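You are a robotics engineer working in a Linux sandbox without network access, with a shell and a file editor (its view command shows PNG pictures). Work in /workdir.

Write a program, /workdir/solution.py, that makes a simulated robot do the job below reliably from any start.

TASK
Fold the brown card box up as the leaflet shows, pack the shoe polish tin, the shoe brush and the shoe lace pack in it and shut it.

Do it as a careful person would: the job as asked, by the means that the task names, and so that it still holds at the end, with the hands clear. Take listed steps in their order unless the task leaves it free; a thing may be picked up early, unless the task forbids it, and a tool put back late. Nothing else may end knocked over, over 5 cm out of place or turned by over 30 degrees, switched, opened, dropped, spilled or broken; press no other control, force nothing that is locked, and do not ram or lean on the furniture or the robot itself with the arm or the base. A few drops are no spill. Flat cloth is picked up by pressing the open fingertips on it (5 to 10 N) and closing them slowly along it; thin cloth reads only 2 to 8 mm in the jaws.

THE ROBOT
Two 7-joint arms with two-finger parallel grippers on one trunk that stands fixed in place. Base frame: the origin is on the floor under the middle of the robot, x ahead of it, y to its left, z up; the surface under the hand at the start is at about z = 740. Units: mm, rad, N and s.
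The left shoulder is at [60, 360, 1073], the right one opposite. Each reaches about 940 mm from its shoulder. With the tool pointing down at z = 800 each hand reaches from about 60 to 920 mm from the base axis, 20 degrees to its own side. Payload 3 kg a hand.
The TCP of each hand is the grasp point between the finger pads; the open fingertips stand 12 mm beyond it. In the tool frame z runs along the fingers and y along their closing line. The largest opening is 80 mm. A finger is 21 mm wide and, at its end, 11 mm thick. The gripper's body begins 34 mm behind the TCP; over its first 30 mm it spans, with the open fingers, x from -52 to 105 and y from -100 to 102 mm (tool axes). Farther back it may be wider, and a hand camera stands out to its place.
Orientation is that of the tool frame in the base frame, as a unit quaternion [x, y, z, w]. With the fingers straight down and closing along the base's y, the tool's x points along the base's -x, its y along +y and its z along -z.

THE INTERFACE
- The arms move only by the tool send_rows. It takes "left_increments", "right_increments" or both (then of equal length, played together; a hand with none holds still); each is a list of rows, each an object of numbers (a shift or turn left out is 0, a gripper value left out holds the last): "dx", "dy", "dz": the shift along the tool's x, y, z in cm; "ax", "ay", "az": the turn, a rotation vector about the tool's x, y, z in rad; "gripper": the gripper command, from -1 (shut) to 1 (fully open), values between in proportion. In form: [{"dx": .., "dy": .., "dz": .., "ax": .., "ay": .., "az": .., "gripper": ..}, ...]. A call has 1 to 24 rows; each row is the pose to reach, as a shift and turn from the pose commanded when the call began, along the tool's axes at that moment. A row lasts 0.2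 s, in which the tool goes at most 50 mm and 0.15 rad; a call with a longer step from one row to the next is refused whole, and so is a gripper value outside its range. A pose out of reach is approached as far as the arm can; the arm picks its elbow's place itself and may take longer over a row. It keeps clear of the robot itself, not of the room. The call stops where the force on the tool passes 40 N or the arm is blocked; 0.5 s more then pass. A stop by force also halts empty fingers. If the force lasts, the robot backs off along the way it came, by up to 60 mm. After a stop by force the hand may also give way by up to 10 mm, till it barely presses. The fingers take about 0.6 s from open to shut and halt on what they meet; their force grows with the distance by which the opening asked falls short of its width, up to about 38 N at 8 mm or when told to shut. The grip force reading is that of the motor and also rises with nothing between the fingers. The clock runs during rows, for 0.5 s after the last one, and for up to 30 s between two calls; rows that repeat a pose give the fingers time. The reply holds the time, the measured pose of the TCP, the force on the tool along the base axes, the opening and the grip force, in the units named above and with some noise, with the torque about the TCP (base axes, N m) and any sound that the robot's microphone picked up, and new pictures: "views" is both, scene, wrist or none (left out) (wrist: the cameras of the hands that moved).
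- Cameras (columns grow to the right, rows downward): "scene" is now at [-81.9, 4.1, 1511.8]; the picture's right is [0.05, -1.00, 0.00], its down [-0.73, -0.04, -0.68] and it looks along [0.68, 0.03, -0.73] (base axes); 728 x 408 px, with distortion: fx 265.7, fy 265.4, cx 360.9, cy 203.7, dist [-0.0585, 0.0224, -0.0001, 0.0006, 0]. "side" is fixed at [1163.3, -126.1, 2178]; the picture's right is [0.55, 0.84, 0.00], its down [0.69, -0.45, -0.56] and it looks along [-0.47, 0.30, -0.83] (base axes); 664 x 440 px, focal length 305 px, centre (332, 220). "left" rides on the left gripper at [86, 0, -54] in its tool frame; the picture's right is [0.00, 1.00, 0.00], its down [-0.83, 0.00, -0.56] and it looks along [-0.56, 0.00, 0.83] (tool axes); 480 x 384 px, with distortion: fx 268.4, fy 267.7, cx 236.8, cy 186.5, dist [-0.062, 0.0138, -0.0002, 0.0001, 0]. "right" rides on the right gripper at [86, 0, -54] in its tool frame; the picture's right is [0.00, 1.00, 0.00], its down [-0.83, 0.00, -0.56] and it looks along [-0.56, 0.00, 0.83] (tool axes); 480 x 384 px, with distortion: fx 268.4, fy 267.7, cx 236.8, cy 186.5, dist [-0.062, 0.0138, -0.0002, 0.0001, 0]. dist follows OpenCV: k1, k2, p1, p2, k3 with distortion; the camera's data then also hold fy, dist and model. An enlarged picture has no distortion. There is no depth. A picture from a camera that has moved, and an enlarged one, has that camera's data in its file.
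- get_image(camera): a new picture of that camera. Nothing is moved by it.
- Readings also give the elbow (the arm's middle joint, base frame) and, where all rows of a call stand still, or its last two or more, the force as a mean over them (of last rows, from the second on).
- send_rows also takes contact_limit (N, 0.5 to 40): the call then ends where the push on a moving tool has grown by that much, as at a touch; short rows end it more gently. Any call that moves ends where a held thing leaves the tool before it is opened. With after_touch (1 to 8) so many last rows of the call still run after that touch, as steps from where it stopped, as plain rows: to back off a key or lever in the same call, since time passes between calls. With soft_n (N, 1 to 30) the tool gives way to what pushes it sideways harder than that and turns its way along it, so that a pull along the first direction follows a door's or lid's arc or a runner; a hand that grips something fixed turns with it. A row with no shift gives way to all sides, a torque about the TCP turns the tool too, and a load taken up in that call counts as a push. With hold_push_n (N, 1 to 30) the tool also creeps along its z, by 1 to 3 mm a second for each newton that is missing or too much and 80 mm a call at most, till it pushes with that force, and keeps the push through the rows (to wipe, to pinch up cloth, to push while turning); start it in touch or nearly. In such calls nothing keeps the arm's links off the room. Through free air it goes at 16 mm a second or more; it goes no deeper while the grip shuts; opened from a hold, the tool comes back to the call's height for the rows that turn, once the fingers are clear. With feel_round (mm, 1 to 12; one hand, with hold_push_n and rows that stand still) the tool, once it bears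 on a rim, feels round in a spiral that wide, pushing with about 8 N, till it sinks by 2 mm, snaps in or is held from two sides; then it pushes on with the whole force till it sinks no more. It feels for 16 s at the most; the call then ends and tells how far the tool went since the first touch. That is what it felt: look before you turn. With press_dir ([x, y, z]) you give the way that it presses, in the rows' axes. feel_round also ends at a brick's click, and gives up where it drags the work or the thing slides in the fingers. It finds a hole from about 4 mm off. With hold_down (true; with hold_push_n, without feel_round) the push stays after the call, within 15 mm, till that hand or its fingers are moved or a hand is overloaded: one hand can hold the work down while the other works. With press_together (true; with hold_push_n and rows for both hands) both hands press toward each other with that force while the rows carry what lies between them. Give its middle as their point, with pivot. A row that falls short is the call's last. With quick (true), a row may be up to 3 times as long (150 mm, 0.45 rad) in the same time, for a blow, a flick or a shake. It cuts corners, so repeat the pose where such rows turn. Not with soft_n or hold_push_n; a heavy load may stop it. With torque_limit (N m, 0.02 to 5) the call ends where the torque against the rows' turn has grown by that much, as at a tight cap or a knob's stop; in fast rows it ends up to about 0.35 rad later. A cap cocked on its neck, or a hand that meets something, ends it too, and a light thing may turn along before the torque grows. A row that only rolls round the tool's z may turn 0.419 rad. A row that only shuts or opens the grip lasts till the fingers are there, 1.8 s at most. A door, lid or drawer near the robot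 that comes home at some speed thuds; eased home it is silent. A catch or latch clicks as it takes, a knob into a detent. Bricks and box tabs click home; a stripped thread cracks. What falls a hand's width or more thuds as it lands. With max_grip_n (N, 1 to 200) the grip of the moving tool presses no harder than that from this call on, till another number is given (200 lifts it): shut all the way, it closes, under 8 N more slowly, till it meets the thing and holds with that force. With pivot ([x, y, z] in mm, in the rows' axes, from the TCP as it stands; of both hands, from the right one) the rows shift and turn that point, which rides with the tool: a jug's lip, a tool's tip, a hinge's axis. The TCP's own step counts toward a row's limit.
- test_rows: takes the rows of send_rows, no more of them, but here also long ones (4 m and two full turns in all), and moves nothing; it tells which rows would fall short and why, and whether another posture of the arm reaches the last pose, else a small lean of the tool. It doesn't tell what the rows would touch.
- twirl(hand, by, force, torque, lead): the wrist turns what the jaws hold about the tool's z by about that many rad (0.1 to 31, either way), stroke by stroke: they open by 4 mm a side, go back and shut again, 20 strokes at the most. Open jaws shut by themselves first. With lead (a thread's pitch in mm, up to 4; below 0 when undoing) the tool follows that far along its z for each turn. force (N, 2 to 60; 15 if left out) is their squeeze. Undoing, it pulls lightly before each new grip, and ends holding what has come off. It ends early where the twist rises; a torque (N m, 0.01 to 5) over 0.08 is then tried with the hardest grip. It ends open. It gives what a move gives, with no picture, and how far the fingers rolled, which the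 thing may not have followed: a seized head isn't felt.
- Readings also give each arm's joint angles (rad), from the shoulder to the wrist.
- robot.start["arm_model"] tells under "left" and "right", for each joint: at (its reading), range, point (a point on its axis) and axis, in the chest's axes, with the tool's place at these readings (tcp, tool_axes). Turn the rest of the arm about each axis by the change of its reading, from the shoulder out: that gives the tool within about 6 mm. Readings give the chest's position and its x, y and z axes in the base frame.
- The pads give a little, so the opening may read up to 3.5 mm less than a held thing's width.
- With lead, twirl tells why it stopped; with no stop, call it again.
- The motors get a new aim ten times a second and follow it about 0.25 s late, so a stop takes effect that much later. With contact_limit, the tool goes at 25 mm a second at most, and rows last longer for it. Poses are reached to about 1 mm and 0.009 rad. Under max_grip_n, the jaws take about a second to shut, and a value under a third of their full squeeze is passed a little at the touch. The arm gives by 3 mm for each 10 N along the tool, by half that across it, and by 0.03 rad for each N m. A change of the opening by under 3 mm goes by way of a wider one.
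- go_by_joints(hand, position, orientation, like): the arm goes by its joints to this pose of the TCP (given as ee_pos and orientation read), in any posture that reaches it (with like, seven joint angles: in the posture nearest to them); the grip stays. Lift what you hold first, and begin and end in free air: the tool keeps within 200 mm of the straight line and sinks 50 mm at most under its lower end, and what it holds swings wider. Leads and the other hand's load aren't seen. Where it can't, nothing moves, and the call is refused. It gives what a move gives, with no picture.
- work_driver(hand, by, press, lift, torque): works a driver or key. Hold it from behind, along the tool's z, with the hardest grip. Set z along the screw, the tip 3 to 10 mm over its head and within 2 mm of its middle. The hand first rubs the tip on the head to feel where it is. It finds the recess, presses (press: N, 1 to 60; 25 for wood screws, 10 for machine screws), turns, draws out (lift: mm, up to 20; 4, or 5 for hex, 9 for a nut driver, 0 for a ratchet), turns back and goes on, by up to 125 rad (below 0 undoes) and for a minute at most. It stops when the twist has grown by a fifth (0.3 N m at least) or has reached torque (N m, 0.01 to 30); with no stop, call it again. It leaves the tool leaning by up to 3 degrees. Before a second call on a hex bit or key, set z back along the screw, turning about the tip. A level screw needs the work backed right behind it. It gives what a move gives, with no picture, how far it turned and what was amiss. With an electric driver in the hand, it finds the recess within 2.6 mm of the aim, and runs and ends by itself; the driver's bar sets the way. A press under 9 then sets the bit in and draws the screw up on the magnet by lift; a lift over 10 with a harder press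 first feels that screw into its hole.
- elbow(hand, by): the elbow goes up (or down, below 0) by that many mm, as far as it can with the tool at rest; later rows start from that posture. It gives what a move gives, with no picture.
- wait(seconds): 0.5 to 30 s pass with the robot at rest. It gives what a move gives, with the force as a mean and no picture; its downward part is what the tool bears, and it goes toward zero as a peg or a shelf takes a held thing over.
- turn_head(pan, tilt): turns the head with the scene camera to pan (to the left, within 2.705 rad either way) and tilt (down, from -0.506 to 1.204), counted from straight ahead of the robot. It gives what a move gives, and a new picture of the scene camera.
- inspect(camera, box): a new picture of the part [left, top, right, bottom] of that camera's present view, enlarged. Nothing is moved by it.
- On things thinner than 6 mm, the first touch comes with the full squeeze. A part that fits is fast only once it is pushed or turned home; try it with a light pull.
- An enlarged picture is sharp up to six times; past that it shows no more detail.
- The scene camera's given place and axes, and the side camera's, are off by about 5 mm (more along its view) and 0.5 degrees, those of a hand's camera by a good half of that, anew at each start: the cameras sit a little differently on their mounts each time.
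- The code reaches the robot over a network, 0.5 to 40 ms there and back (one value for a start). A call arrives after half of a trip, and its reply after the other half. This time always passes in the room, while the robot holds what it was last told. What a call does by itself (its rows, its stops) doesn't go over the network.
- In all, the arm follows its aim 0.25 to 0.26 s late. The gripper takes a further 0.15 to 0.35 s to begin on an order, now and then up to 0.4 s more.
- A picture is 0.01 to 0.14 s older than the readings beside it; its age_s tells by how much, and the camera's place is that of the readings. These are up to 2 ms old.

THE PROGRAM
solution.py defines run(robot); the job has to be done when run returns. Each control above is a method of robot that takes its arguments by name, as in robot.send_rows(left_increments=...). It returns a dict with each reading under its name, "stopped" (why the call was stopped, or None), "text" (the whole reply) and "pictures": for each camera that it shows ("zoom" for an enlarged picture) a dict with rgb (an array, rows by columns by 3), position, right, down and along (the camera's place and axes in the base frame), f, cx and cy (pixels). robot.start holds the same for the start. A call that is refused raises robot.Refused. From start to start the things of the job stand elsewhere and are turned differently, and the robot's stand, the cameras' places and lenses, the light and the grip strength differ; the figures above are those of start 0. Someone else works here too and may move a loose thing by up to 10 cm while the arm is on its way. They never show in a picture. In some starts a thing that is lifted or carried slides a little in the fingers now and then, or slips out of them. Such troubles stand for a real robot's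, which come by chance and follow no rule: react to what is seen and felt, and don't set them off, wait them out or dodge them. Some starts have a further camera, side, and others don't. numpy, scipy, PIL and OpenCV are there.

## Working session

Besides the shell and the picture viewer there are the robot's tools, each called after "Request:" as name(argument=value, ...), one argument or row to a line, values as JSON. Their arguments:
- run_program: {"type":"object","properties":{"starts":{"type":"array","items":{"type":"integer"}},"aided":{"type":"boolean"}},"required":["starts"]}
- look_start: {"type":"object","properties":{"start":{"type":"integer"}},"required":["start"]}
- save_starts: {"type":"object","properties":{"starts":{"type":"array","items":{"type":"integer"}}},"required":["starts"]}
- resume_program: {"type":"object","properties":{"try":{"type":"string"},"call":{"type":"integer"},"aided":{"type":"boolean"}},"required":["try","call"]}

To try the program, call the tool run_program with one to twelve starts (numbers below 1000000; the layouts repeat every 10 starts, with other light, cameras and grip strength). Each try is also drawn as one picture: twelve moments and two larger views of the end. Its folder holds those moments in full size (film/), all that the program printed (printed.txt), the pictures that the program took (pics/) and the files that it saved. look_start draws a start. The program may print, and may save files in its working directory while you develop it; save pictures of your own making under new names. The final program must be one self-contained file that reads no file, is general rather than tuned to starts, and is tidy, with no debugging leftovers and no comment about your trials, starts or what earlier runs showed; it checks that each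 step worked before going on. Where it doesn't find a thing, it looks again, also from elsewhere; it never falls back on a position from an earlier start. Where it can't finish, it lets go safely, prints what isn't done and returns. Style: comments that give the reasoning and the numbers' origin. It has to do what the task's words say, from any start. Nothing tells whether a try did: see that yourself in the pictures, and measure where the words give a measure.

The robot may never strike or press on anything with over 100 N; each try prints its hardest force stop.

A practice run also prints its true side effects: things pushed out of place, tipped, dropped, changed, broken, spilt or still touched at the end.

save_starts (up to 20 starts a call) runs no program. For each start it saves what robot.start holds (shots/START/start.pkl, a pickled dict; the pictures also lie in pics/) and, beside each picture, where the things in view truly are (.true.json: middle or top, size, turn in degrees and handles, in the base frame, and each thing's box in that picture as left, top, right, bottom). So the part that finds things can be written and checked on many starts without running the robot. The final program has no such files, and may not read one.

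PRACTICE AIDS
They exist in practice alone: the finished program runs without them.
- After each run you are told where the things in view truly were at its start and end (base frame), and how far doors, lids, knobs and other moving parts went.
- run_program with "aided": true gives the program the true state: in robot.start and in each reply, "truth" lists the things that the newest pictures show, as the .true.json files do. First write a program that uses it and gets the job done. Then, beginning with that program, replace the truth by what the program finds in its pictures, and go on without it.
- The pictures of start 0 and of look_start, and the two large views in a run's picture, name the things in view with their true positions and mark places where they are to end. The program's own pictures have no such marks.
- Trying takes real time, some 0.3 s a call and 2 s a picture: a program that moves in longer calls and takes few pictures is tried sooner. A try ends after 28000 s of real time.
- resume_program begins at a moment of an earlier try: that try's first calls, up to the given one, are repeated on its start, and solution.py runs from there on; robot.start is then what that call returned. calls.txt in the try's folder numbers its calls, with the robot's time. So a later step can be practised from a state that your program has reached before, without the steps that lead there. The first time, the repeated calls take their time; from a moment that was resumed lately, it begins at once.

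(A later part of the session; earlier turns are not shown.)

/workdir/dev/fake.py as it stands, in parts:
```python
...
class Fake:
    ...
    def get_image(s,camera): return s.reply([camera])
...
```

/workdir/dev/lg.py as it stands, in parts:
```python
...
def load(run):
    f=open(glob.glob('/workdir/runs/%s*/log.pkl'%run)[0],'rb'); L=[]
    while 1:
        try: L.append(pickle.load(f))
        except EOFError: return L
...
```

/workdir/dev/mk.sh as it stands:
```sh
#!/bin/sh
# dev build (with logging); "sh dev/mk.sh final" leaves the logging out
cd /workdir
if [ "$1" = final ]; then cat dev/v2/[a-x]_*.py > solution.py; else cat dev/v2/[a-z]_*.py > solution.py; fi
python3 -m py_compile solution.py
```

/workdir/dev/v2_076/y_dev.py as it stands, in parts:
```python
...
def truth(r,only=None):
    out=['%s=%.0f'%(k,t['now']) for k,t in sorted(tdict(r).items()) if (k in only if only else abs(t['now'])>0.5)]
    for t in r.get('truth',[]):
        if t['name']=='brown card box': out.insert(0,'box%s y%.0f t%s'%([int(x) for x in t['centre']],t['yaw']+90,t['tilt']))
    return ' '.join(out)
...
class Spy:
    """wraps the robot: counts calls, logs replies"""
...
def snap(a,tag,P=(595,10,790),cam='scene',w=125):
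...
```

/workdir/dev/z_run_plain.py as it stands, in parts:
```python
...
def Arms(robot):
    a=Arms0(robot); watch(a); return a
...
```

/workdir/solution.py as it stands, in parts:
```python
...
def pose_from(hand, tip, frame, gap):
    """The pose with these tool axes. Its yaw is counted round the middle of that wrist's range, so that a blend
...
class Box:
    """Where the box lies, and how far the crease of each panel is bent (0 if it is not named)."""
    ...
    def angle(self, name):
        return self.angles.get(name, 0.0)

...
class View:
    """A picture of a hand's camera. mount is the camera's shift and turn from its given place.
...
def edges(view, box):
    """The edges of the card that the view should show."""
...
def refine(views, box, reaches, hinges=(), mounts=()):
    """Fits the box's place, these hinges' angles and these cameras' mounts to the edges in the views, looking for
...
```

```bash
cd /workdir; python3 - <<'E'
import sys; sys.path.insert(0,'dev')
from lg import *
L=load('077_start124'); p=0
for n,name,c,kw,r in L:
    if n>=136: print(n,'%.1f'%r['time_s'],'%.1f'%(r['time_s']-p),c[0],len(kw.get('left_increments',kw.get('right_increments',[]))))
    p=r['time_s']
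p=0
for l in open('runs/076_start124/calls.txt'):
    n,t,_,name=l.split(); t=float(t)
    if int(n)>=130: print(n,t,'%.1f'%(t-p),name,end=' | ')
    p=t
E
echo; grep -n NOTE runs/077_start12*/dev.txt | cut -c1-330; cat runs/077_start124/dev.txt | cut -c1-250; cat runs/076_start124/pics/186_left.json
```

```text
136 321.4 2.3 latch:16 1
137 323.4 2.0 latch:17 7
138 324.5 1.1 leave_front:2 1
139 326.0 1.5 leave_front:3 5
140 329.9 3.9 look:9 17
141 336.9 7.0 take_front:2 21
142 338.2 1.3 take_front:4 4
143 339.6 1.4 take_front:5 1
144 343.2 3.6 raise_side:15 15
145 344.5 1.3 raise_side:16 4
146 345.4 0.9 raise_side:17 2
147 346.7 1.3 raise_side:18 4
148 347.6 0.9 raise_side:19 2
149 350.9 3.3 raise_side:20 14
150 351.6 0.7 raise_side:23 1
151 353.1 1.5 raise_side:24 0
152 354.8 1.7 raise_side:25 6
153 358.9 4.1 look:9 18
154 361.7 2.8 roll_over:5 6
155 364.2 2.5 roll_over:6 10
156 365.9 1.7 roll_over:7 6
157 368.5 2.6 roll_over:13 8
158 369.4 0.9 roll_over:14 2
159 370.5 1.1 roll_over:15 1
160 372.3 1.8 roll_over:16 4
161 373.2 0.9 roll_over:17 2
162 375.1 1.9 latch:4 1
163 378.0 2.9 latch:7 12
164 379.3 1.3 latch:16 1
165 381.0 1.7 latch:17 6
166 382.3 1.3 leave_front:2 1
167 384.1 1.8 leave_front:3 6
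168 388.0 3.9 look:9 17
130 322.6 0.9 send_rows | 131 325.0 2.4 send_rows | 132 327.9 2.9 send_rows | 133 331.1 3.2 send_rows | 134 334.0 2.9 send_rows | 135 336.4 2.4 send_rows | 136 338.3 1.9 send_rows | 137 339.4 1.1 send_rows | 138 341.0 1.6 send_rows | 139 344.9 3.9 send_rows | 140 353.0 8.1 send_rows | 141 355.1 2.1 send_rows | 142 356.4 1.3 send_rows | 143 359.9 3.5 send_rows | 144 361.2 1.3 send_rows | 145 362.1 0.9 send_rows | 146 363.4 1.3 send_rows | 147 364.5 1.1 send_rows | 148 367.9 3.4 send_rows | 149 368.6 0.7 send_rows | 150 370.1 1.5 wait | 151 371.8 1.7 send_rows | 152 375.9 4.1 send_rows | 153 378.8 2.9 send_rows | 154 381.3 2.5 send_rows | 155 383.0 1.7 send_rows | 156 386.1 3.1 send_rows | 157 387.0 0.9 send_rows | 158 389.1 2.1 send_rows | 159 389.9 0.8 send_rows | 160 394.2 4.3 send_rows | 161 395.7 1.5 send_rows | 162 398.4 2.7 send_rows | 163 401.1 2.7 send_rows | 164 404.4 3.3 send_rows | 165 405.3 0.9 send_rows | 166 406.0 0.7 send_rows | 167 407.5 1.5 send_rows | 168 412.0 4.5 send_rows | 169 413.6 1.6 send_rows | 170 416.3 2.7 send_rows | 171 418.8 2.5 send_rows | 172 420.5 1.7 send_rows | 173 422.7 2.2 send_rows | 174 427.0 4.3 send_rows | 175 428.5 1.5 send_rows | 176 432.6 4.1 send_rows | 177 435.8 3.2 send_rows | 
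runs/077_start124/dev.txt:10:   NOTE 135 ['latch:14', 'roll_in:7'] None ['heard: click']
runs/077_start124/dev.txt:13:   NOTE 163 ['latch:7', 'roll_in:7'] None ['heard: click']
runs/077_start125/dev.txt:9:   NOTE 130 ['latch:14', 'roll_in:7'] None ['heard: click']
runs/077_start125/dev.txt:12:   NOTE 158 ['latch:7', 'roll_in:7'] None ['heard: click']
runs/077_start126/dev.txt:6:   NOTE 42 ['press:5', 'lift_back:10'] stopped in row 6 (left hand): the force on the tool passed its limit at 40 N (the readings are from after the stop); the commanded pose is now the measured one []
runs/077_start126/dev.txt:11:   NOTE 134 ['latch:14', 'roll_in:7'] None ['heard: click']
runs/077_start126/dev.txt:14:   NOTE 162 ['latch:7', 'roll_in:7'] None ['heard: click']
[3] t16 ['drag:11', 'achieve:3'] 0.2s box [644.1  61.4] y23.5 q0.98 err [-0.9 -0.6] -0.2
[10] t28 ['drag:11', 'achieve:3'] 0.2s box [611.7  29.2] y11.3 q0.99 err [-0.3  0.2] 0.1
[16] t39 ['drag:11', 'achieve:3'] 0.2s box [585.3   6. ] y1.1 q0.97 err [-0.7 -0. ] -0.1
[27] t65 ['look:11', 'achieve:8'] 0.3s box [587.4   4.6] y1.0 q0.98 err [ 0.4 -0.4] -0.2 bW=23(24)
[37] t86 ['look:11', 'achieve:8'] 0.6s box [590.5   3.7] y2.5 q0.96 err [ 0.5 -0.3] -0.4 fW=80(80) bW=23(24)
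[59] t143 ['look:11', 'achieve:8'] 2.1s box [589.6   4.3] y2.6 q0.97 err [-0.4 -0.7] -0.4 fW=79(?) bW=82(?)
[82] t198 ['look:11', 'achieve:8'] 2.5s box [590.3   4.3] y2.8 q0.97 err [-0.7 -0.7] -0.1 fW=71(?) bW=68(?) RfE=87(89) RbE=87(84)
[105] t254 ['look:11', 'achieve:8'] 3.8s box [590.9   4.2] y2.8 q0.96 err [-0.1 -0.8] -0.1 fW=71(?) bW=68(?) LfE=90(89) LbE=83(82) RfE=87(89) RbE=87(84)
[123] t294 ['look:11', 'achieve:8'] 0.6s box [591.4   5.3] y2.3 q0.94 err [0.4 0.3] -0.7 fW=86(86) bW=81(79) LfE=90(89) LbE=83(82) RfE=87(89) RbE=87(?) RoW=44(?)
   NOTE 135 ['latch:14', 'roll_in:7'] None ['heard: click']
[140] t330 ['look:11', 'fold_side:12'] 2.3s box [591.3   4.5] y2.6 q0.93 err [ 0.3 -0.5] -0.4 fW=86(?) bW=84(?) LfE=90(89) LbE=83(82) RfE=89(89) RbE=89(89) RoW=90(89) RWt=90(88) RiW=90(92)
[153] t359 ['look:11', 'achieve:8'] 1.0s box [590.7   3.6] y2.6 q0.95 err [-0.3 -1.4] 0.6 fW=86(86) bW=84(83) LfE=90(89) LbE=83(?) LoW=45(?) RfE=89(89) RbE=89(89) RoW=90(89) RWt=90(88) RiW=90(92)
   NOTE 163 ['latch:7', 'roll_in:7'] None ['heard: click']
[168] t388 ['look:11', 'fold_side:12'] 2.4s box [591.    4.9] y2.3 q0.90 err [-0.  -0.1] 0.1 fW=86(?) bW=84(?) LfE=89(89) LbE=89(?) LoW=90(89) LWt=90(90) LiW=90(90) RfE=89(89) RbE=89(?) RoW=90(89) RWt=90(88) RiW=90(92)
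{"position": [456.5, 180.2, 974.3], "right": [-0.0094, 0.9999, -0.0019], "down": [0.8271, 0.009, 0.5619], "along": [0.562, 0.0037, -0.8272], "f": 268.4, "cx": 236.8, "cy": 186.5, "fy": 267.7, "dist": [-0.062, 0.0138, -0.0002, 0.0001, 0], "model": "radial", "age_s": 0.041}
```

```bash
cd /workdir; cat dev/v2/c_vision.py
```

```text
# ---------------------------------------------------------------------------------------------------------- seeing

def hand_blocks(gap, whole):
    """Blocks (two corners, in tool axes from the fingertips) round the fingers and the gripper's body, and with
    whole round its camera and wrist too: the robot's data with some mm to spare."""
    blocks = [((-33, -106, -42), (33, 106, -115))]
    for s in (1, -1):
        blocks += [((-13, s * (gap / 2 - 2), 2), (13, s * (gap / 2 + 14), -24)),
                   ((-13, s * (gap / 2 - 2), -20), (13, s * (gap / 2 + 28), -48))]
    return blocks + [((-55, -20, -52), (108, 20, -100)), ((-55, -70, -110), (55, 95, -330))] * whole


def ground(x0, x1, y0, y1, step, height):
    """A level grid of points at this height over the table."""
    x, y = np.meshgrid(np.arange(x0, x1, step), np.arange(y0, y1, step), indexing='ij')
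    return np.stack([x, y, np.full(x.shape, TABLE + height)], -1)


class View:
    """A picture of a hand's camera. mount is the camera's shift and turn from its given place.

    Colours are logarithms of ratios, less the table's, which makes them free of the light and the colour cast:
    warmth is red to blue (card reads about 0.5, the table 0), redness red to green. free is 0 where a hand is.
    """

    def __init__(self, picture, hand, mount, poses):
        self.mount = mount
        self.given_place = np.array(picture['position'], float)
        self.given_frame = np.column_stack([picture[axis] for axis in ('right', 'down', 'along')])
        self.focal = np.array([picture['f'], picture.get('fy', picture['f'])], float)
        self.centre = np.array([picture['cx'], picture['cy']], float)
        self.dist = np.array(picture.get('dist', np.zeros(5)), float)
        colour = np.log(cv2.GaussianBlur(np.float32(picture['rgb']), (0, 0), 0.7) + 6)
        free = np.ones(colour.shape[:2], np.uint8)
        for name, pose in poses.items():
            for corners in hand_blocks(pose.gap, name != hand):
                grid = np.stack(np.meshgrid(*np.linspace(*corners, 7).T), -1).reshape(-1, 3)
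                seen = self.local(pose.tip + grid @ axes(pose).T)
                seen = seen[seen[:, 2] > 0.4 * np.linalg.norm(seen, axis=1)]
                if len(seen) > 2:
                    cv2.fillConvexPoly(free, cv2.convexHull(np.int32(self.lens(seen))), 0)
        self.free = np.float32(cv2.erode(free, np.ones((7, 7), np.uint8), borderValue=0))
        warmth = colour[..., 0] - colour[..., 2]
        self.warmth, self.redness, self.light = (image - self.of_table(image, warmth) for image in
                                                 (warmth, colour[..., 0] - colour[..., 1], colour.mean(axis=2)))

    @property
    def position(self):
        return self.given_place + self.given_frame @ self.mount[:3]

    def local(self, points):
        return (points - self.position) @ (self.given_frame @ turn(self.mount[3:]))

    def lens(self, seen):
        """OpenCV's lens model, bounded so that points far out of view cannot fold back into the picture."""
        flat = seen[..., :2] / np.maximum(seen[..., 2:], 1e-3)
        x, y = flat[..., 0], flat[..., 1]
        r2 = np.minimum(x * x + y * y, 2.0)
        k1, k2, p1, p2, k3 = self.dist
        skew = np.stack([2 * p1 * x * y + p2 * (r2 + 2 * x * x), p1 * (r2 + 2 * y * y) + 2 * p2 * x * y], -1)
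        bent = flat * (1 + r2 * (k1 + r2 * (k2 + r2 * k3)))[..., None] + np.clip(skew, -0.01, 0.01)
        return np.clip(bent * self.focal + self.centre, -5000, 5000)

    def pixels(self, points):
        return self.lens(self.local(points))

    def votes(self):
        """Card counts for a pixel, table against it, and what is hidden neither way."""
        return self.free * np.clip((self.warmth - 0.32) / 0.1, -1.5, 1)

    def silhouette(self, box):
        covered = np.zeros(self.free.shape, np.uint8)
        for (_, _, _, outline), spin, shift in zip(PANELS.values(), *box.panels()):
            cv2.fillPoly(covered, [np.int32(self.pixels(np.c_[outline, np.zeros(len(outline))] @ spin.T + shift))], 1)
        return covered

    @staticmethod
    def read(image, pixels):
        grid = np.float32(pixels).reshape(-1, pixels.shape[-2], 2)
        return cv2.remap(image, grid, None, cv2.INTER_LINEAR).reshape(pixels.shape[:-1])

    def of_table(self, image, warmth):
        """The table's value in an image: of all that lies in front of the robot, the table is the bluest."""
        pixels = self.pixels(ground(520, 880, -450, 450, 12, 0))
        seen = self.read(self.free, pixels) > 0.9
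        if seen.sum() < 30:
            return float(np.median(image))
        warmth = self.read(warmth, pixels)[seen]
        return float(np.median(self.read(image, pixels)[seen][warmth < np.percentile(warmth, 8) + 0.12]))


def blank_samples():
    """The blank as a map of panel numbers (1 mm cells round the base's middle), and points every 4 mm along each
    panel's rim with their panel's number and their outward normal."""
    cells, rim = np.full((500, 500), -1, np.int16), []
    for number, (_, _, _, outline) in enumerate(PANELS.values()):
        outline = np.array(outline, float)
        cv2.fillPoly(cells, [np.int32(np.round((outline[:, ::-1] + 250) * 16))], number, shift=4)
        sense = np.sign(cv2.contourArea(np.float32(outline), oriented=True))
        for a, b in zip(outline, np.roll(outline, -1, axis=0)):
            length = np.linalg.norm(b - a)
            normal, count = sense * np.array([b[1] - a[1], a[0] - b[0]]) / length, int(length // 4)
            if count > 1:
                rim += [(number, *(a + (b - a) * (k + 0.5) / count), 0, *normal, 0) for k in range(count)]
    rim = np.array(rim)
    return cells, rim[:, 0].astype(int), rim[:, 1:4], rim[:, 4:]


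CELLS, RIM_PANEL, RIM_POINT, RIM_NORMAL = blank_samples()

# Points of the card's rim: their panel, place on the blank and pixel, the picture's direction across the rim, and
# whether they are on the box's outline, with no card behind them.
Edges = namedtuple('Edges', 'panel point pixel across outline')


def carried(panels, numbers, points):
    """Where these points of the flat blank are, each on its panel."""
    return np.einsum('nij,nj->ni', panels[0][numbers], points) + panels[1][numbers]


def first_hit(panels, eye, points):
    """For the rays from the eye through the points: how far the nearest panel lies, and which it is."""
    rays = points - eye
    rays /= np.linalg.norm(rays, axis=1, keepdims=True)
    nearest, which = np.full(len(rays), np.inf), np.full(len(rays), -1)
    for number, (spin, shift) in enumerate(zip(*panels)):
        start, way = (eye - shift) @ spin, rays @ spin
        far = -start[2] / np.where(np.abs(way[:, 2]) < 1e-6, 1e-6, way[:, 2])
        cell = np.int32(np.clip(start[:2] + far[:, None] * way[:, :2] + 250.5, 0, 499))
        hit = (CELLS[cell[:, 0], cell[:, 1]] == number) & (far > 0) & (far < nearest)
        nearest[hit], which[hit] = far[hit], number
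    return nearest, which


def edges(view, box):
    """The edges of the card that the view should show."""
    panels, eye = box.panels(), view.position
    spin = panels[0][RIM_PANEL]
    sight = carried(panels, RIM_PANEL, RIM_POINT) - eye
    depth = np.linalg.norm(sight, axis=1)
    outward, face = np.einsum('nij,nj->ni', spin, RIM_NORMAL), spin[:, :, 2]
    along = np.cross(face, outward)
    away = np.cross(along, sight)
    away *= (np.sign(np.sum(away * outward, axis=1)) / np.maximum(np.linalg.norm(away, axis=1), 1e-6))[:, None]
    # Of the card's two faces, the one that sticks out farther in the picture makes the edge.
    point = RIM_POINT + np.outer(np.sign(np.sum(away * face, axis=1)), [0, 0, CARD / 2])
    edge = carried(panels, RIM_PANEL, point)
    pixel = view.pixels(edge)
    tangent, beyond = view.pixels(edge + along) - pixel, view.pixels(edge + away) - pixel
    size = np.linalg.norm(tangent, axis=1)
    across = tangent[:, ::-1] * [1, -1] / np.maximum(size, 1e-6)[:, None]
    across *= np.sign(np.sum(across * beyond, axis=1))[:, None]
    # An edge doesn't show if it is hidden, is seen end on, or has card that lies the same way right beside it.
    before, _ = first_hit(panels, eye, edge)
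    behind, other = first_hit(panels, eye, edge + 3.5 * away)
    parallel = np.abs(np.sum(panels[0][other][:, :, 2] * face, axis=1)) > 0.85
    flush = (other >= 0) & (np.abs(behind - depth) < 8) & parallel
    shown = (before > depth - 4) & (behind > depth - 8) & ~flush & (size * depth > 0.4 * view.focal[0])
    shown &= view.read(view.free, pixel) > 0.9
    return Edges(RIM_PANEL[shown], point[shown], pixel[shown], across[shown], other[shown] < 0)


def contrast(view, found, offsets):
    """How strong an edge the picture has at these offsets (pixels) across each expected edge; 1 is a plain one.
    The outline is a step in warmth, of a quarter of the card's within 2 pixels; card on card one in light."""
    def profile(image, shift):
        middle = found.pixel[:, None] + (offsets + shift)[None, :, None] * found.across[:, None]
        side = 1.5 * found.across[:, None, ::-1] * [1, -1]
        return sum(view.read(image, middle + k * side) for k in (-1, 0, 1)) / 3
    warm = (profile(view.warmth, -1) - profile(view.warmth, 1)) / 0.12
    shade = np.abs(profile(view.light, -1) - profile(view.light, 1)) / 0.08
    return np.where(found.outline[:, None], warm, shade) * (profile(view.free, 0) > 0.9)


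def matched(view, found, reach):
    """The offset of the best edge within reach of each expected one, and whether there is one."""
    offsets = np.arange(-reach, reach + 0.1, 0.5)
    strength = contrast(view, found, offsets)
    peak = (strength[:, 1:-1] >= strength[:, :-2]) & (strength[:, 1:-1] > strength[:, 2:])
    nearness = np.exp(-(offsets[1:-1] / reach) ** 2)
    best = 1 + np.argmax(peak * np.minimum(strength[:, 1:-1], 3) * nearness, axis=1)
    low, top, high = (strength[np.arange(len(best)), best + k] for k in (-1, 0, 1))
    offset = offsets[best] + 0.25 * np.clip((high - low) / np.maximum(2 * top - low - high, 1e-6), -1, 1)
    return offset, (top > 0.8) & (top >= low) & (top >= high)


def refine(views, box, reaches, hinges=(), mounts=()):
    """Fits the box's place, these hinges' angles and these cameras' mounts to the edges in the views, looking for
    each edge within fewer and fewer pixels. Gives the box and the share of its outline that the pictures bear out."""
    def build(values):
        for k, mount in enumerate(mounts):
            mount[:] = values[3 + len(hinges) + 6 * k:][:6]
        return Box([*values[:2], TABLE], values[2], {**box.angles, **dict(zip(hinges, values[3:]))})

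    def moved(guess):
        panels = build(guess).panels()
        return np.concatenate([np.sum((view.pixels(carried(panels, part.panel, part.point)) - part.pixel)
                                      * part.across, axis=1) for view, part in seen])

    values = np.r_[box.origin[:2], box.yaw, [box.angle(name) for name in hinges], np.ravel(mounts)]
    expected = np.r_[values[:3 + len(hinges)], np.zeros(6 * len(mounts))]
    # How far each value may be off. The cameras' 3 mm and 0.3 degrees are the robot's data.
    spread = np.r_[20, 20, 10, np.full(len(hinges), 4.0), np.tile([3, 3, 3, 0.3, 0.3, 0.3], len(mounts))]
    share = 0.0
    for reach in reaches:
        seen = [(view, part) for view in views for part in [edges(view, build(values))] if len(part.panel)]
        if not seen:
            break
        offset, good = map(np.concatenate, zip(*[matched(view, part, reach) for view, part in seen]))
        outline = np.concatenate([part.outline for _, part in seen])
        slope = np.column_stack([moved(values + 0.05 * unit) / 0.05 for unit in np.eye(len(values))])
        miss = offset
        # Least squares that trust an edge the less the more it misses; inner edges may be shadows and count less.
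        for scale in (reach / 2, reach / 3, reach / 4, reach / 5):
            weight = good * np.where(outline, 1.0, 0.25) / (1 + (miss / scale) ** 2)
            change = np.linalg.solve(slope.T @ (weight[:, None] * slope) + np.diag(spread ** -2.0),
                                     slope.T @ (weight * offset) + (expected - values) / spread ** 2)
            miss = offset - slope @ change
        values = values + change
        share = np.sum(good & outline & (np.abs(miss) < 1.5)) / max(outline.sum(), 60)
    return build(values), share


def search(views, box, shift, swing):
    """The place within shift mm and swing degrees at which the box best covers the card's colour in the views."""
    cells = np.argwhere(CELLS[::14, ::14] >= 0) * 14
    points = carried(Box(np.zeros(3), 0, box.angles).panels(), CELLS[cells[:, 0], cells[:, 1]],
                     np.c_[cells - 250, np.zeros(len(cells))])
    votes = [cv2.GaussianBlur(view.votes(), (0, 0), 2) for view in views]
    for step, shift, swing in ((14, shift, swing), (4, 12, 6)):
        moves = np.arange(-(shift // step), shift // step + 1) * step
        moves = np.stack(np.meshgrid(moves, moves, [0]), -1).reshape(-1, 1, 3)
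        options = []
        for yaw in box.yaw + np.arange(-(2 * swing // step), 2 * swing // step + 1) * step / 2:
            cloud = box.origin + moves + points @ turn([0, 0, yaw]).T
            score = sum(view.read(vote, view.pixels(cloud)).mean(axis=1) for view, vote in zip(views, votes))
            score = score - 2e-4 * np.linalg.norm(moves[:, 0], axis=1)
            options.append((score.max(), yaw, box.origin + moves[score.argmax(), 0]))
        _, yaw, origin = max(options, key=lambda option: option[0])
        box = Box(origin, yaw, box.angles)
    return box


def swung(views, box, hinge):
    """The box with this hinge at the angle, of all that it can have, whose edges the views bear out best."""
    names = {hinge}
    for name, (parent, _, _, _) in PANELS.items():
        if parent in names:
            names.add(name)
    moving = [number for number, name in enumerate(PANELS) if name in names]

    def score(angle):
        total = -0.03 * abs(angle - box.angle(hinge))
        for view in views:
            found = edges(view, box.bent({hinge: angle}))
            found = Edges(*(part[np.isin(found.panel, moving)] for part in found))
            if len(found.panel):
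                total += np.sum(np.minimum(contrast(view, found, np.arange(-1.5, 1.6, 0.5)).max(axis=1), 2) - 1)
        return total
    # An ear that is nearly flat would take the edge of the side flap beside it for its own.
    return box.bent({hinge: max(np.arange(24 if 'ear' in hinge else 0, box.angle(hinge) + 31, 3.0), key=score)})


# Shares of the outline: a right model has 0.7 to 0.95, one with a panel wrong about 0.6, a wrong place 0.4 or less.
SURE, CLEAR, LIKELY = 0.8, 0.7, 0.6


def locate(views, box, hinges=()):
    """The box's place and these hinges' angles, and the share of its outline that is borne out. If it is not where
    it was, it is sought within the 10 cm that someone may have moved it, and a quarter more."""
    fits = []
    for moved in (False, True):
        found, _ = refine(views, search(views, box, 126, 28) if moved else box, (12, 8, 5))
        for hinge in hinges:
            found = swung(views, found, hinge)
        fits.append(refine(views, found, (5, 3, 2.5), hinges))
        if fits[-1][1] > SURE:
            break
    return max(fits, key=lambda fit: fit[1])


def table_edge(views):
    """The table's near edge as (x at y = 0, slope), or None: the line where the warmer floor ends."""
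    grid, points = ground(380, 640, -300, 300, 2, 0), []
    for view in views:
        pixels = view.pixels(grid)
        warmth, free = cv2.blur(view.read(view.warmth, pixels), (5, 1)), view.read(view.free, pixels) > 0.9
        table, floor = free & (np.abs(warmth) < 0.09), free & (warmth > 0.12) & (warmth < 0.5)
        between = floor[:-6] & table[6:] & (warmth[:-6] - warmth[6:] > 0.1)
        steep = (warmth[2:-4] - warmth[4:-2]) * between
        points += [grid[row + 3, k, :2] for k, row in enumerate(steep.argmax(axis=0)) if steep[row, k] > 0]
    if len(points) < 40:
        return None
    x, y = np.array(points).T
    near = np.abs(x - np.median(x)) < 25
    for limit in (8, 4, 3):
        if near.sum() < 30:
            return None
        slope, offset = np.polyfit(y[near], x[near], 1)
        near = np.abs(x - offset - slope * y) < limit
    return offset, slope


# The coloured part of the red lace pack and of the wooden brush, upright and lying on its side: its plan, the
# radius of its corners, and the heights between which it lies. Like the tin's, these are measured in pictures.
Shape = namedtuple('Shape', 'length width corner low high')
SHAPES = {'lace pack': (Shape(60, 30, 1, 0, 18), Shape(60, 18, 1, 0, 30)),
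          'brush': (Shape(80, 26, 8, 13, 21), Shape(80, 11, 3, 2, 24))}
RING, TIN_TOP = 20.5, 19.0  # the radius of the gold ring on the black tin, and its height


def on_table(height):
    """The table within the hands' reach, in cells of 1 mm."""
    return ground(500, 880, -520, 520, 1, height)


def spot_tin(view, box):
    """Finds the tin by its ring: a thin warm line with none 4 mm to either side. In the box it may lie on a thing."""
    radius = np.hypot(*np.mgrid[-27:28, -27:28])
    ring, beside = np.abs(radius - RING) < 1, np.abs(np.abs(radius - RING) - 4) < 1
    best, found = 0.4, None
    for height in (TIN_TOP, TIN_TOP + 12, TIN_TOP + 24):
        grid = on_table(height)
        pixels = view.pixels(grid)
        lines = cv2.morphologyEx(view.read(view.warmth, pixels), cv2.MORPH_TOPHAT, np.ones((7, 7), np.uint8))
        lines = np.minimum(lines / 0.12, 1) * view.read(view.free, pixels)
        score = cv2.filter2D(lines, -1, ring / ring.sum() - beside / beside.sum())
        place = np.r_[grid[np.unravel_index(score.argmax(), score.shape)][:2], 0]
        if score.max() > best and (height == TIN_TOP or box.holds(place)):
            best, found = score.max(), place
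    return found


def coloured(view, box, name):
    """The pixels of the lace pack's red or the brush's wood. Before the card, which is warm too, more is asked."""
    wide = np.ones((7, 7), np.uint8)
    on_card = cv2.dilate(view.silhouette(box), wide)
    red = np.uint8(view.redness > np.where(on_card, 0.55, 0.45))
    red = cv2.morphologyEx(red, cv2.MORPH_CLOSE, np.ones((5, 5), np.uint8))
    wood = np.uint8(np.where(on_card, view.warmth + 0.27 * view.light > 0.6, view.warmth > 0.4))
    mask = red if name == 'lace pack' else wood & ~cv2.dilate(red, wide)
    return cv2.morphologyEx(mask, cv2.MORPH_OPEN, np.ones((3, 3), np.uint8)) * view.free


def spot(view, box, name):
    """Where this thing lies, as (x, y, yaw of its length), or None: the blob that has its shape within 2.5 mm."""
    if name == 'tin':
        return spot_tin(view, box)
    mask, bearings = coloured(view, box, name), np.arange(0, 360, 5.0)
    ways, turned = ray(bearings).T, bearings - np.arange(180)[:, None]
    best, found = 2.5, None
    for length, width, corner, low, high in SHAPES[name]:
        grid = on_table((low + high) / 2)
        plan = (length / 2 - corner) * np.abs(cosd(turned)) + (width / 2 - corner) * np.abs(sind(turned)) + corner
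        from_above = np.uint8(view.read(mask, view.pixels(grid)) > 0.5)
        for blob in cv2.findContours(from_above, cv2.RETR_EXTERNAL, cv2.CHAIN_APPROX_SIMPLE)[0]:
            if cv2.contourArea(blob) < max(500, 0.7 * cv2.contourArea(cv2.convexHull(blob))):
                continue
            # How far the blob reaches each way is its place, plus its plan, plus its height as seen aslant.
            reach = (grid[blob[:, 0, 1], blob[:, 0, 0], :2] @ ways.T).max(axis=0)
            middle = 2 * reach @ ways / len(ways)
            sight = np.r_[middle, grid[0, 0, 2]] - view.position
            miss = reach - ways @ middle - plan - np.abs(ways @ sight[:2]) * (high - low) / 2 / -sight[2]
            error = np.sqrt(miss.var(axis=1) + 0.3 * miss.mean(axis=1) ** 2)
            if error.min() < best:
                best, found = error.min(), np.r_[middle, error.argmin()]
    return found
```

```bash
cd /workdir; cat > /tmp/fit124.py <<'E'
import sys,json,pickle,glob; sys.path.insert(0,'/workdir')
import numpy as np, cv2
import solution as S
from PIL import Image
mounts=pickle.load(open(sorted(glob.glob('runs/077_start124/loc_*.pkl'))[-1],'rb'))['mounts']
def view(f,hand):
    p=json.load(open(f+'.json')); p['rgb']=np.array(Image.open(f+'.png').convert('RGB'))
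    fr=np.column_stack([p[k] for k in('right','down','along')])
    # tool frame from camera
    cam=np.column_stack([[0,1,0],[-0.83,0,-0.56],[-0.56,0,0.83]]); cam=cam/np.linalg.norm(cam,axis=0)
    T=fr@cam.T; tcp=np.array(p['position'])-T@[86,0,-54]
    pose=S.pose_from(hand,tcp+12*T[:,2],T,0)
    return S.View(p,hand,mounts[hand],{hand:pose}),p,pose
def draw(v,p,box):
    im=cv2.resize(p['rgb'],None,fx=3,fy=3,interpolation=cv2.INTER_CUBIC)
    e=S.edges(v,box)
    for q in e.pixel: cv2.circle(im,tuple(np.int32((q+0.5)*3-0.5)),1,(0,255,0),-1)
    return im
base={'front':86,'back':83,'right outer':90,'right top':90,'right inner':90,'right front ear':89,'right back ear':89,'left front ear':89,'left back ear':85}
ims=[]
for f,ang in (('186',{'left outer':45}),('196',{'left outer':55,'left top':60,'left inner':25}),('205',{'left outer':55,'left top':60,'left inner':25}),('212',{'left outer':60,'left top':70,'left inner':5})):
    v,p,pose=view('runs/076_start124/pics/%s_left'%f,'left')
    best=None
    for o in ((45,) if f=='186' else (48,55,62)):
      for t,i in (((0,0),) if f=='186' else ((45,50),(60,25),(70,5),(55,55),(45,30))):
        b=S.Box([589,5,740],1,{**base,'left outer':o,'left top':t,'left inner':i})
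        H=['back','left outer','left top','left inner','left front ear','left back ear']
        b,sh=S.refine([v],b,(12,8,5,3),H); b,sh=S.refine([v],b,(5,3,2.5),H)
        if best is None or sh>best[1]: best=(b,sh)
    b,sh=best
    print(f,'tip',pose.tip.round(1),'yaw %.1f'%pose.yaw,'box',b.origin.round(1),'%.1f'%b.yaw,{k:round(b.angle(k)) for k in H},'%.2f'%sh)
    ims.append(cv2.resize(p['rgb'],None,fx=4,fy=4,interpolation=cv2.INTER_CUBIC)[300:1200,0:800])
Image.fromarray(np.hstack(ims)).resize((2000,562)).save('/tmp/fit.png')
E
python3 /tmp/fit124.py; ls runs/077_start124/pics | grep png | tail -6
```

```text
186 tip [542.7 180.9 908.6] yaw 0.5 box [586.7   4.2 740. ] 0.4 {'back': 84, 'left outer': 44, 'left top': 3, 'left inner': 1, 'left front ear': 89, 'left back ear': 85} 0.95
196 tip [538.6 177.8 907.6] yaw 0.8 box [586.8   4.  740. ] 0.4 {'back': 84, 'left outer': 51, 'left top': 72, 'left inner': 7, 'left front ear': 88, 'left back ear': 85} 0.97
205 tip [542.3 179.  908.6] yaw 0.3 box [587.7   5.5 740. ] 0.1 {'back': 89, 'left outer': 48, 'left top': 29, 'left inner': 46, 'left front ear': 87, 'left back ear': 85} 0.97
212 tip [541.9 182.2 903.9] yaw 0.3 box [588.4   3.5 740. ] -0.1 {'back': 89, 'left outer': 50, 'left top': 72, 'left inner': 5, 'left front ear': 89, 'left back ear': 85} 0.97
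153_right.png
172_left.png
172_right.png
187_left.png
203_left.png
203_right.png
```

View /tmp/fit.png

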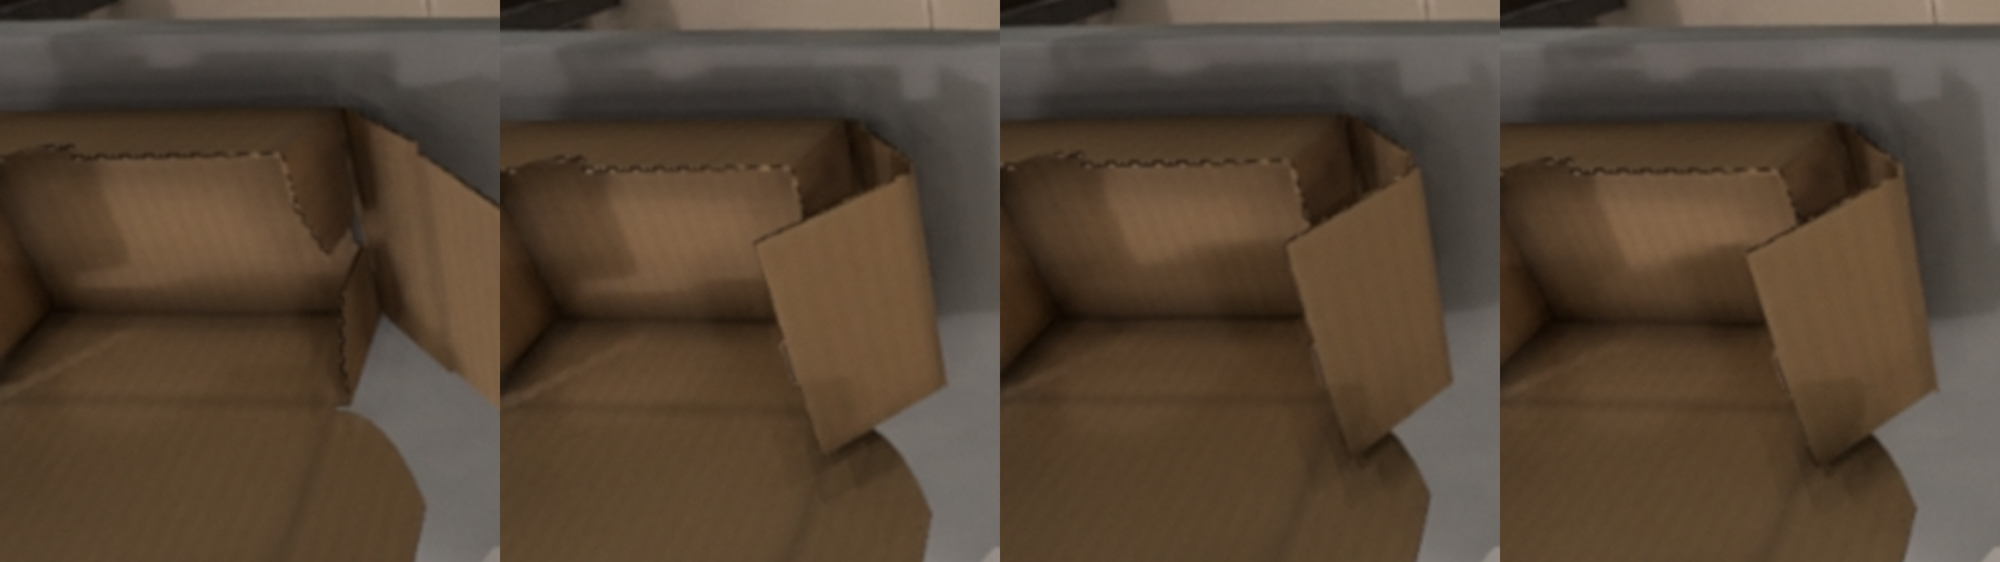

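```bash
cd /workdir; cat > dev/v2/z_run.py <<'E'

def run(robot):
    s=Spy(robot,0); a=Arms(s)
    print(robot.start['text'][:900])
    for cam in ('left','right','scene','side'):
        try:
            r=s.get_image(camera=cam); print(cam,truth(r))
        except Exception as e: print(cam,e)
    snap(a,'z',P=(590,60,790),w=70)
E
sh dev/mk.sh
```

```text
(no output)
```

Request:
resume_program(
  try="076_start124",
  call=157,
  aided=true,
)

```text
start 124: the program ran to its end; ended at 384 s after 6 calls; force stops 0; side effects: care box front is still touched; care box left inner is still touched; picture: runs/078_start124/film.png
truly, at the start (base frame, mm): brown card box middle [645.0, 62.0, 741.0], turned -66.0 degrees; shoe polish tin middle [640.0, 306.0, 749.0], turned -111.0 degrees; brown card box inside top [649.0, 63.0, 742.0], turned -66.0 degrees; shoe brush middle [627.0, -278.0, 751.0], turned -88.0 degrees; shoe lace pack middle [725.0, -288.0, 749.0], turned -90.0 degrees; brown card box left inner wall middle [580.0, 211.0, 741.0], turned to -0.0 degrees (shut 90.0, open 0.0); brown card box left wall top middle [591.0, 186.0, 741.0], turned to -0.0 degrees (shut 90.0, open 0.0); brown card box left outer wall middle [602.0, 160.0, 741.0], turned to -0.0 degrees (shut 90.0, open 0.0); brown card box left front ear middle [538.0, 123.0, 741.0], turned to -0.0 degrees (shut 90.0, open 0.0); brown card box left back ear middle [672.0, 182.0, 741.0], turned to 0.0 degrees (shut 90.0, open 0.0); brown card box left lid wing middle [745.0, 205.0, 741.0], turned to 0.0 degrees (shut 90.0, open 0.0); brown card box right front ear middle [618.0, -58.0, 741.0], turned to -0.0 degrees (shut 90.0, open 0.0); brown card box front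 wall middle [577.0, 32.0, 741.0], turned to 0.0 degrees (shut 90.0, open 0.0); brown card box back wall middle [713.0, 91.0, 741.0], turned to -0.0 degrees (shut 90.0, open 0.0); brown card box lid middle [780.0, 121.0, 741.0], turned to -0.0 degrees (shut 90.0, open 0.0); brown card box right inner wall middle [710.0, -88.0, 741.0], turned to -0.0 degrees (shut 90.0, open 0.0)
truly, at the end (base frame, mm): brown card box middle [587.0, 4.0, 741.0], turned -89.0 degrees; shoe polish tin middle [640.0, 306.0, 749.0], turned -111.0 degrees; brown card box inside top [591.0, 4.0, 742.0], turned -89.0 degrees; shoe brush middle [627.0, -278.0, 751.0], turned -88.0 degrees; shoe lace pack middle [725.0, -288.0, 749.0], turned -90.0 degrees; brown card box left inner wall middle [587.0, 64.0, 773.0], turned to 49.0 degrees (shut 90.0, open 0.0); brown card box left outer wall middle [586.0, 84.0, 767.0], turned to 89.8 degrees (shut 90.0, open 0.0); brown card box left wall top middle [586.0, 82.0, 793.0], turned to 91.9 degrees (shut 90.0, open 0.0); brown card box left front ear middle [557.0, 81.0, 767.0], turned to 90.6 degrees (shut 90.0, open 0.0); brown card box right front ear middle [558.0, -75.0, 767.0], turned to 89.4 degrees (shut 90.0, open 0.0); brown card box right wall top middle [588.0, -75.0, 793.0], turned to 88.2 degrees (shut 90.0, open 0.0); brown card box right inner wall middle [588.0, -72.0, 768.0], turned to 91.0 degrees (shut 90.0, open 0.0); brown card box front wall middle [537.0, 3.0, 767.0], turned to 85.7 degrees (shut 90.0, open 0.0); brown card box right outer wall middle [588.0, -77.0, 767.0], turned to 89.4 degrees (shut 90.0, open 0.0); brown card box right back ear middle [618.0, -75.0, 768.0], turned to 89.3 degrees (shut 90.0, open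 0.0); brown card box back wall middle [639.0, 4.0, 767.0], turned to 83.5 degrees (shut 90.0, open 0.0)
truly, parts that move: brown card box left inner wall turns from 90 (shut) to 0 (open) degrees: -0 at the start, -0 to 49 on the way, 49 at the end; brown card box left wall top turns from 90 (shut) to 0 (open) degrees: -0 at the start, -0.4 to 92.3 on the way, 91.9 at the end; brown card box left outer wall turns from 90 (shut) to 0 (open) degrees: -0 at the start, -2 to 90.8 on the way, 89.8 at the end; brown card box left front ear turns from 90 (shut) to 0 (open) degrees: -0 at the start, -1.9 to 158.9 on the way, 90.6 at the end; brown card box left back ear turns from 90 (shut) to 0 (open) degrees: 0 at the start, -4 to 149.2 on the way, 89.4 at the end; brown card box left lid wing turns from 90 (shut) to 0 (open) degrees: 0 at the start, -1.3 to 0.3 on the way, -1.2 at the end; brown card box right front ear turns from 90 (shut) to 0 (open) degrees: -0 at the start, -1.9 to 154.1 on the way, 89.4 at the end; brown card box front wall turns from 90 (shut) to 0 (open) degrees: 0 at the start, 0 to 138.3 on the way, 85.7 at the end
time_s: 383.6
left_ee_pos: [579.4, 73.4, 778.1]
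left_orientation: [-0.006, 1.0, 0.0, 0.0]
left_contact_force: [-0.3, -1.2, 0.0]
left_torque: [0.0, -0.01, 0.01]
left_finger_gap: 34.1
left_finger_force: 0.4
left_joint angles: [0.522, 0.614, -0.016, 2.03, 0.019, 0.497, 0.504]
left_elbow: [278.5, 239.4, 1285.6]
right_ee_pos: [535.9, -53.3, 785.7]
right_orientation: [0.695, -0.677, -0.146, -0.195]
right_contact_force: [1.1, 0.4, 0.5]
right_torque: [-0.07, -0.04, 0.0]
right_finger_gap: 1.6
right_finger_force: 35.7
right_joint angles: [-0.25, 0.724, 0.714, 2.3, 0.005, 0.045, -1.325]
right_elbow: [322.1, -371.4, 1268.9]
left joints allow a turn about the tool's z of: [4.887, -0.175]
chest position: [0.0, 0.1, 1073.1]
chest axes: [[1.0, 0.0, 0.0], [0.0, 1.0, 0.0], [0.0, 0.0, 1.0]]
head pan, tilt: [0.03, 0.817]
left box[587, 4, 741] y1 t0 LWt=92 LbE=89 LfE=91 LiW=49 LoW=90 RWt=88 RbE=89 RfE=89 RiW=91 RoW=89 fW=86
right box[587, 4, 741] y1 t0 LWt=92 LbE=89 LfE=91 LiW=49 LoW=90 RWt=88 RbE=89 RfE=89 RiW=91 RoW=89 fW=86
scene box[587, 4, 741] y1 t0 LWt=92 LbE=89 LfE=91 LiW=49 LoW=90 RWt=88 RbE=89 RfE=89 RiW=91 RoW=89 fW=86
side box[587, 4, 741] y1 t0 LWt=92 LfE=91 LiW=49 LoW=90 RWt=88 RbE=89 RfE=89 RiW=91 RoW=89 bW=84 fW=86
```

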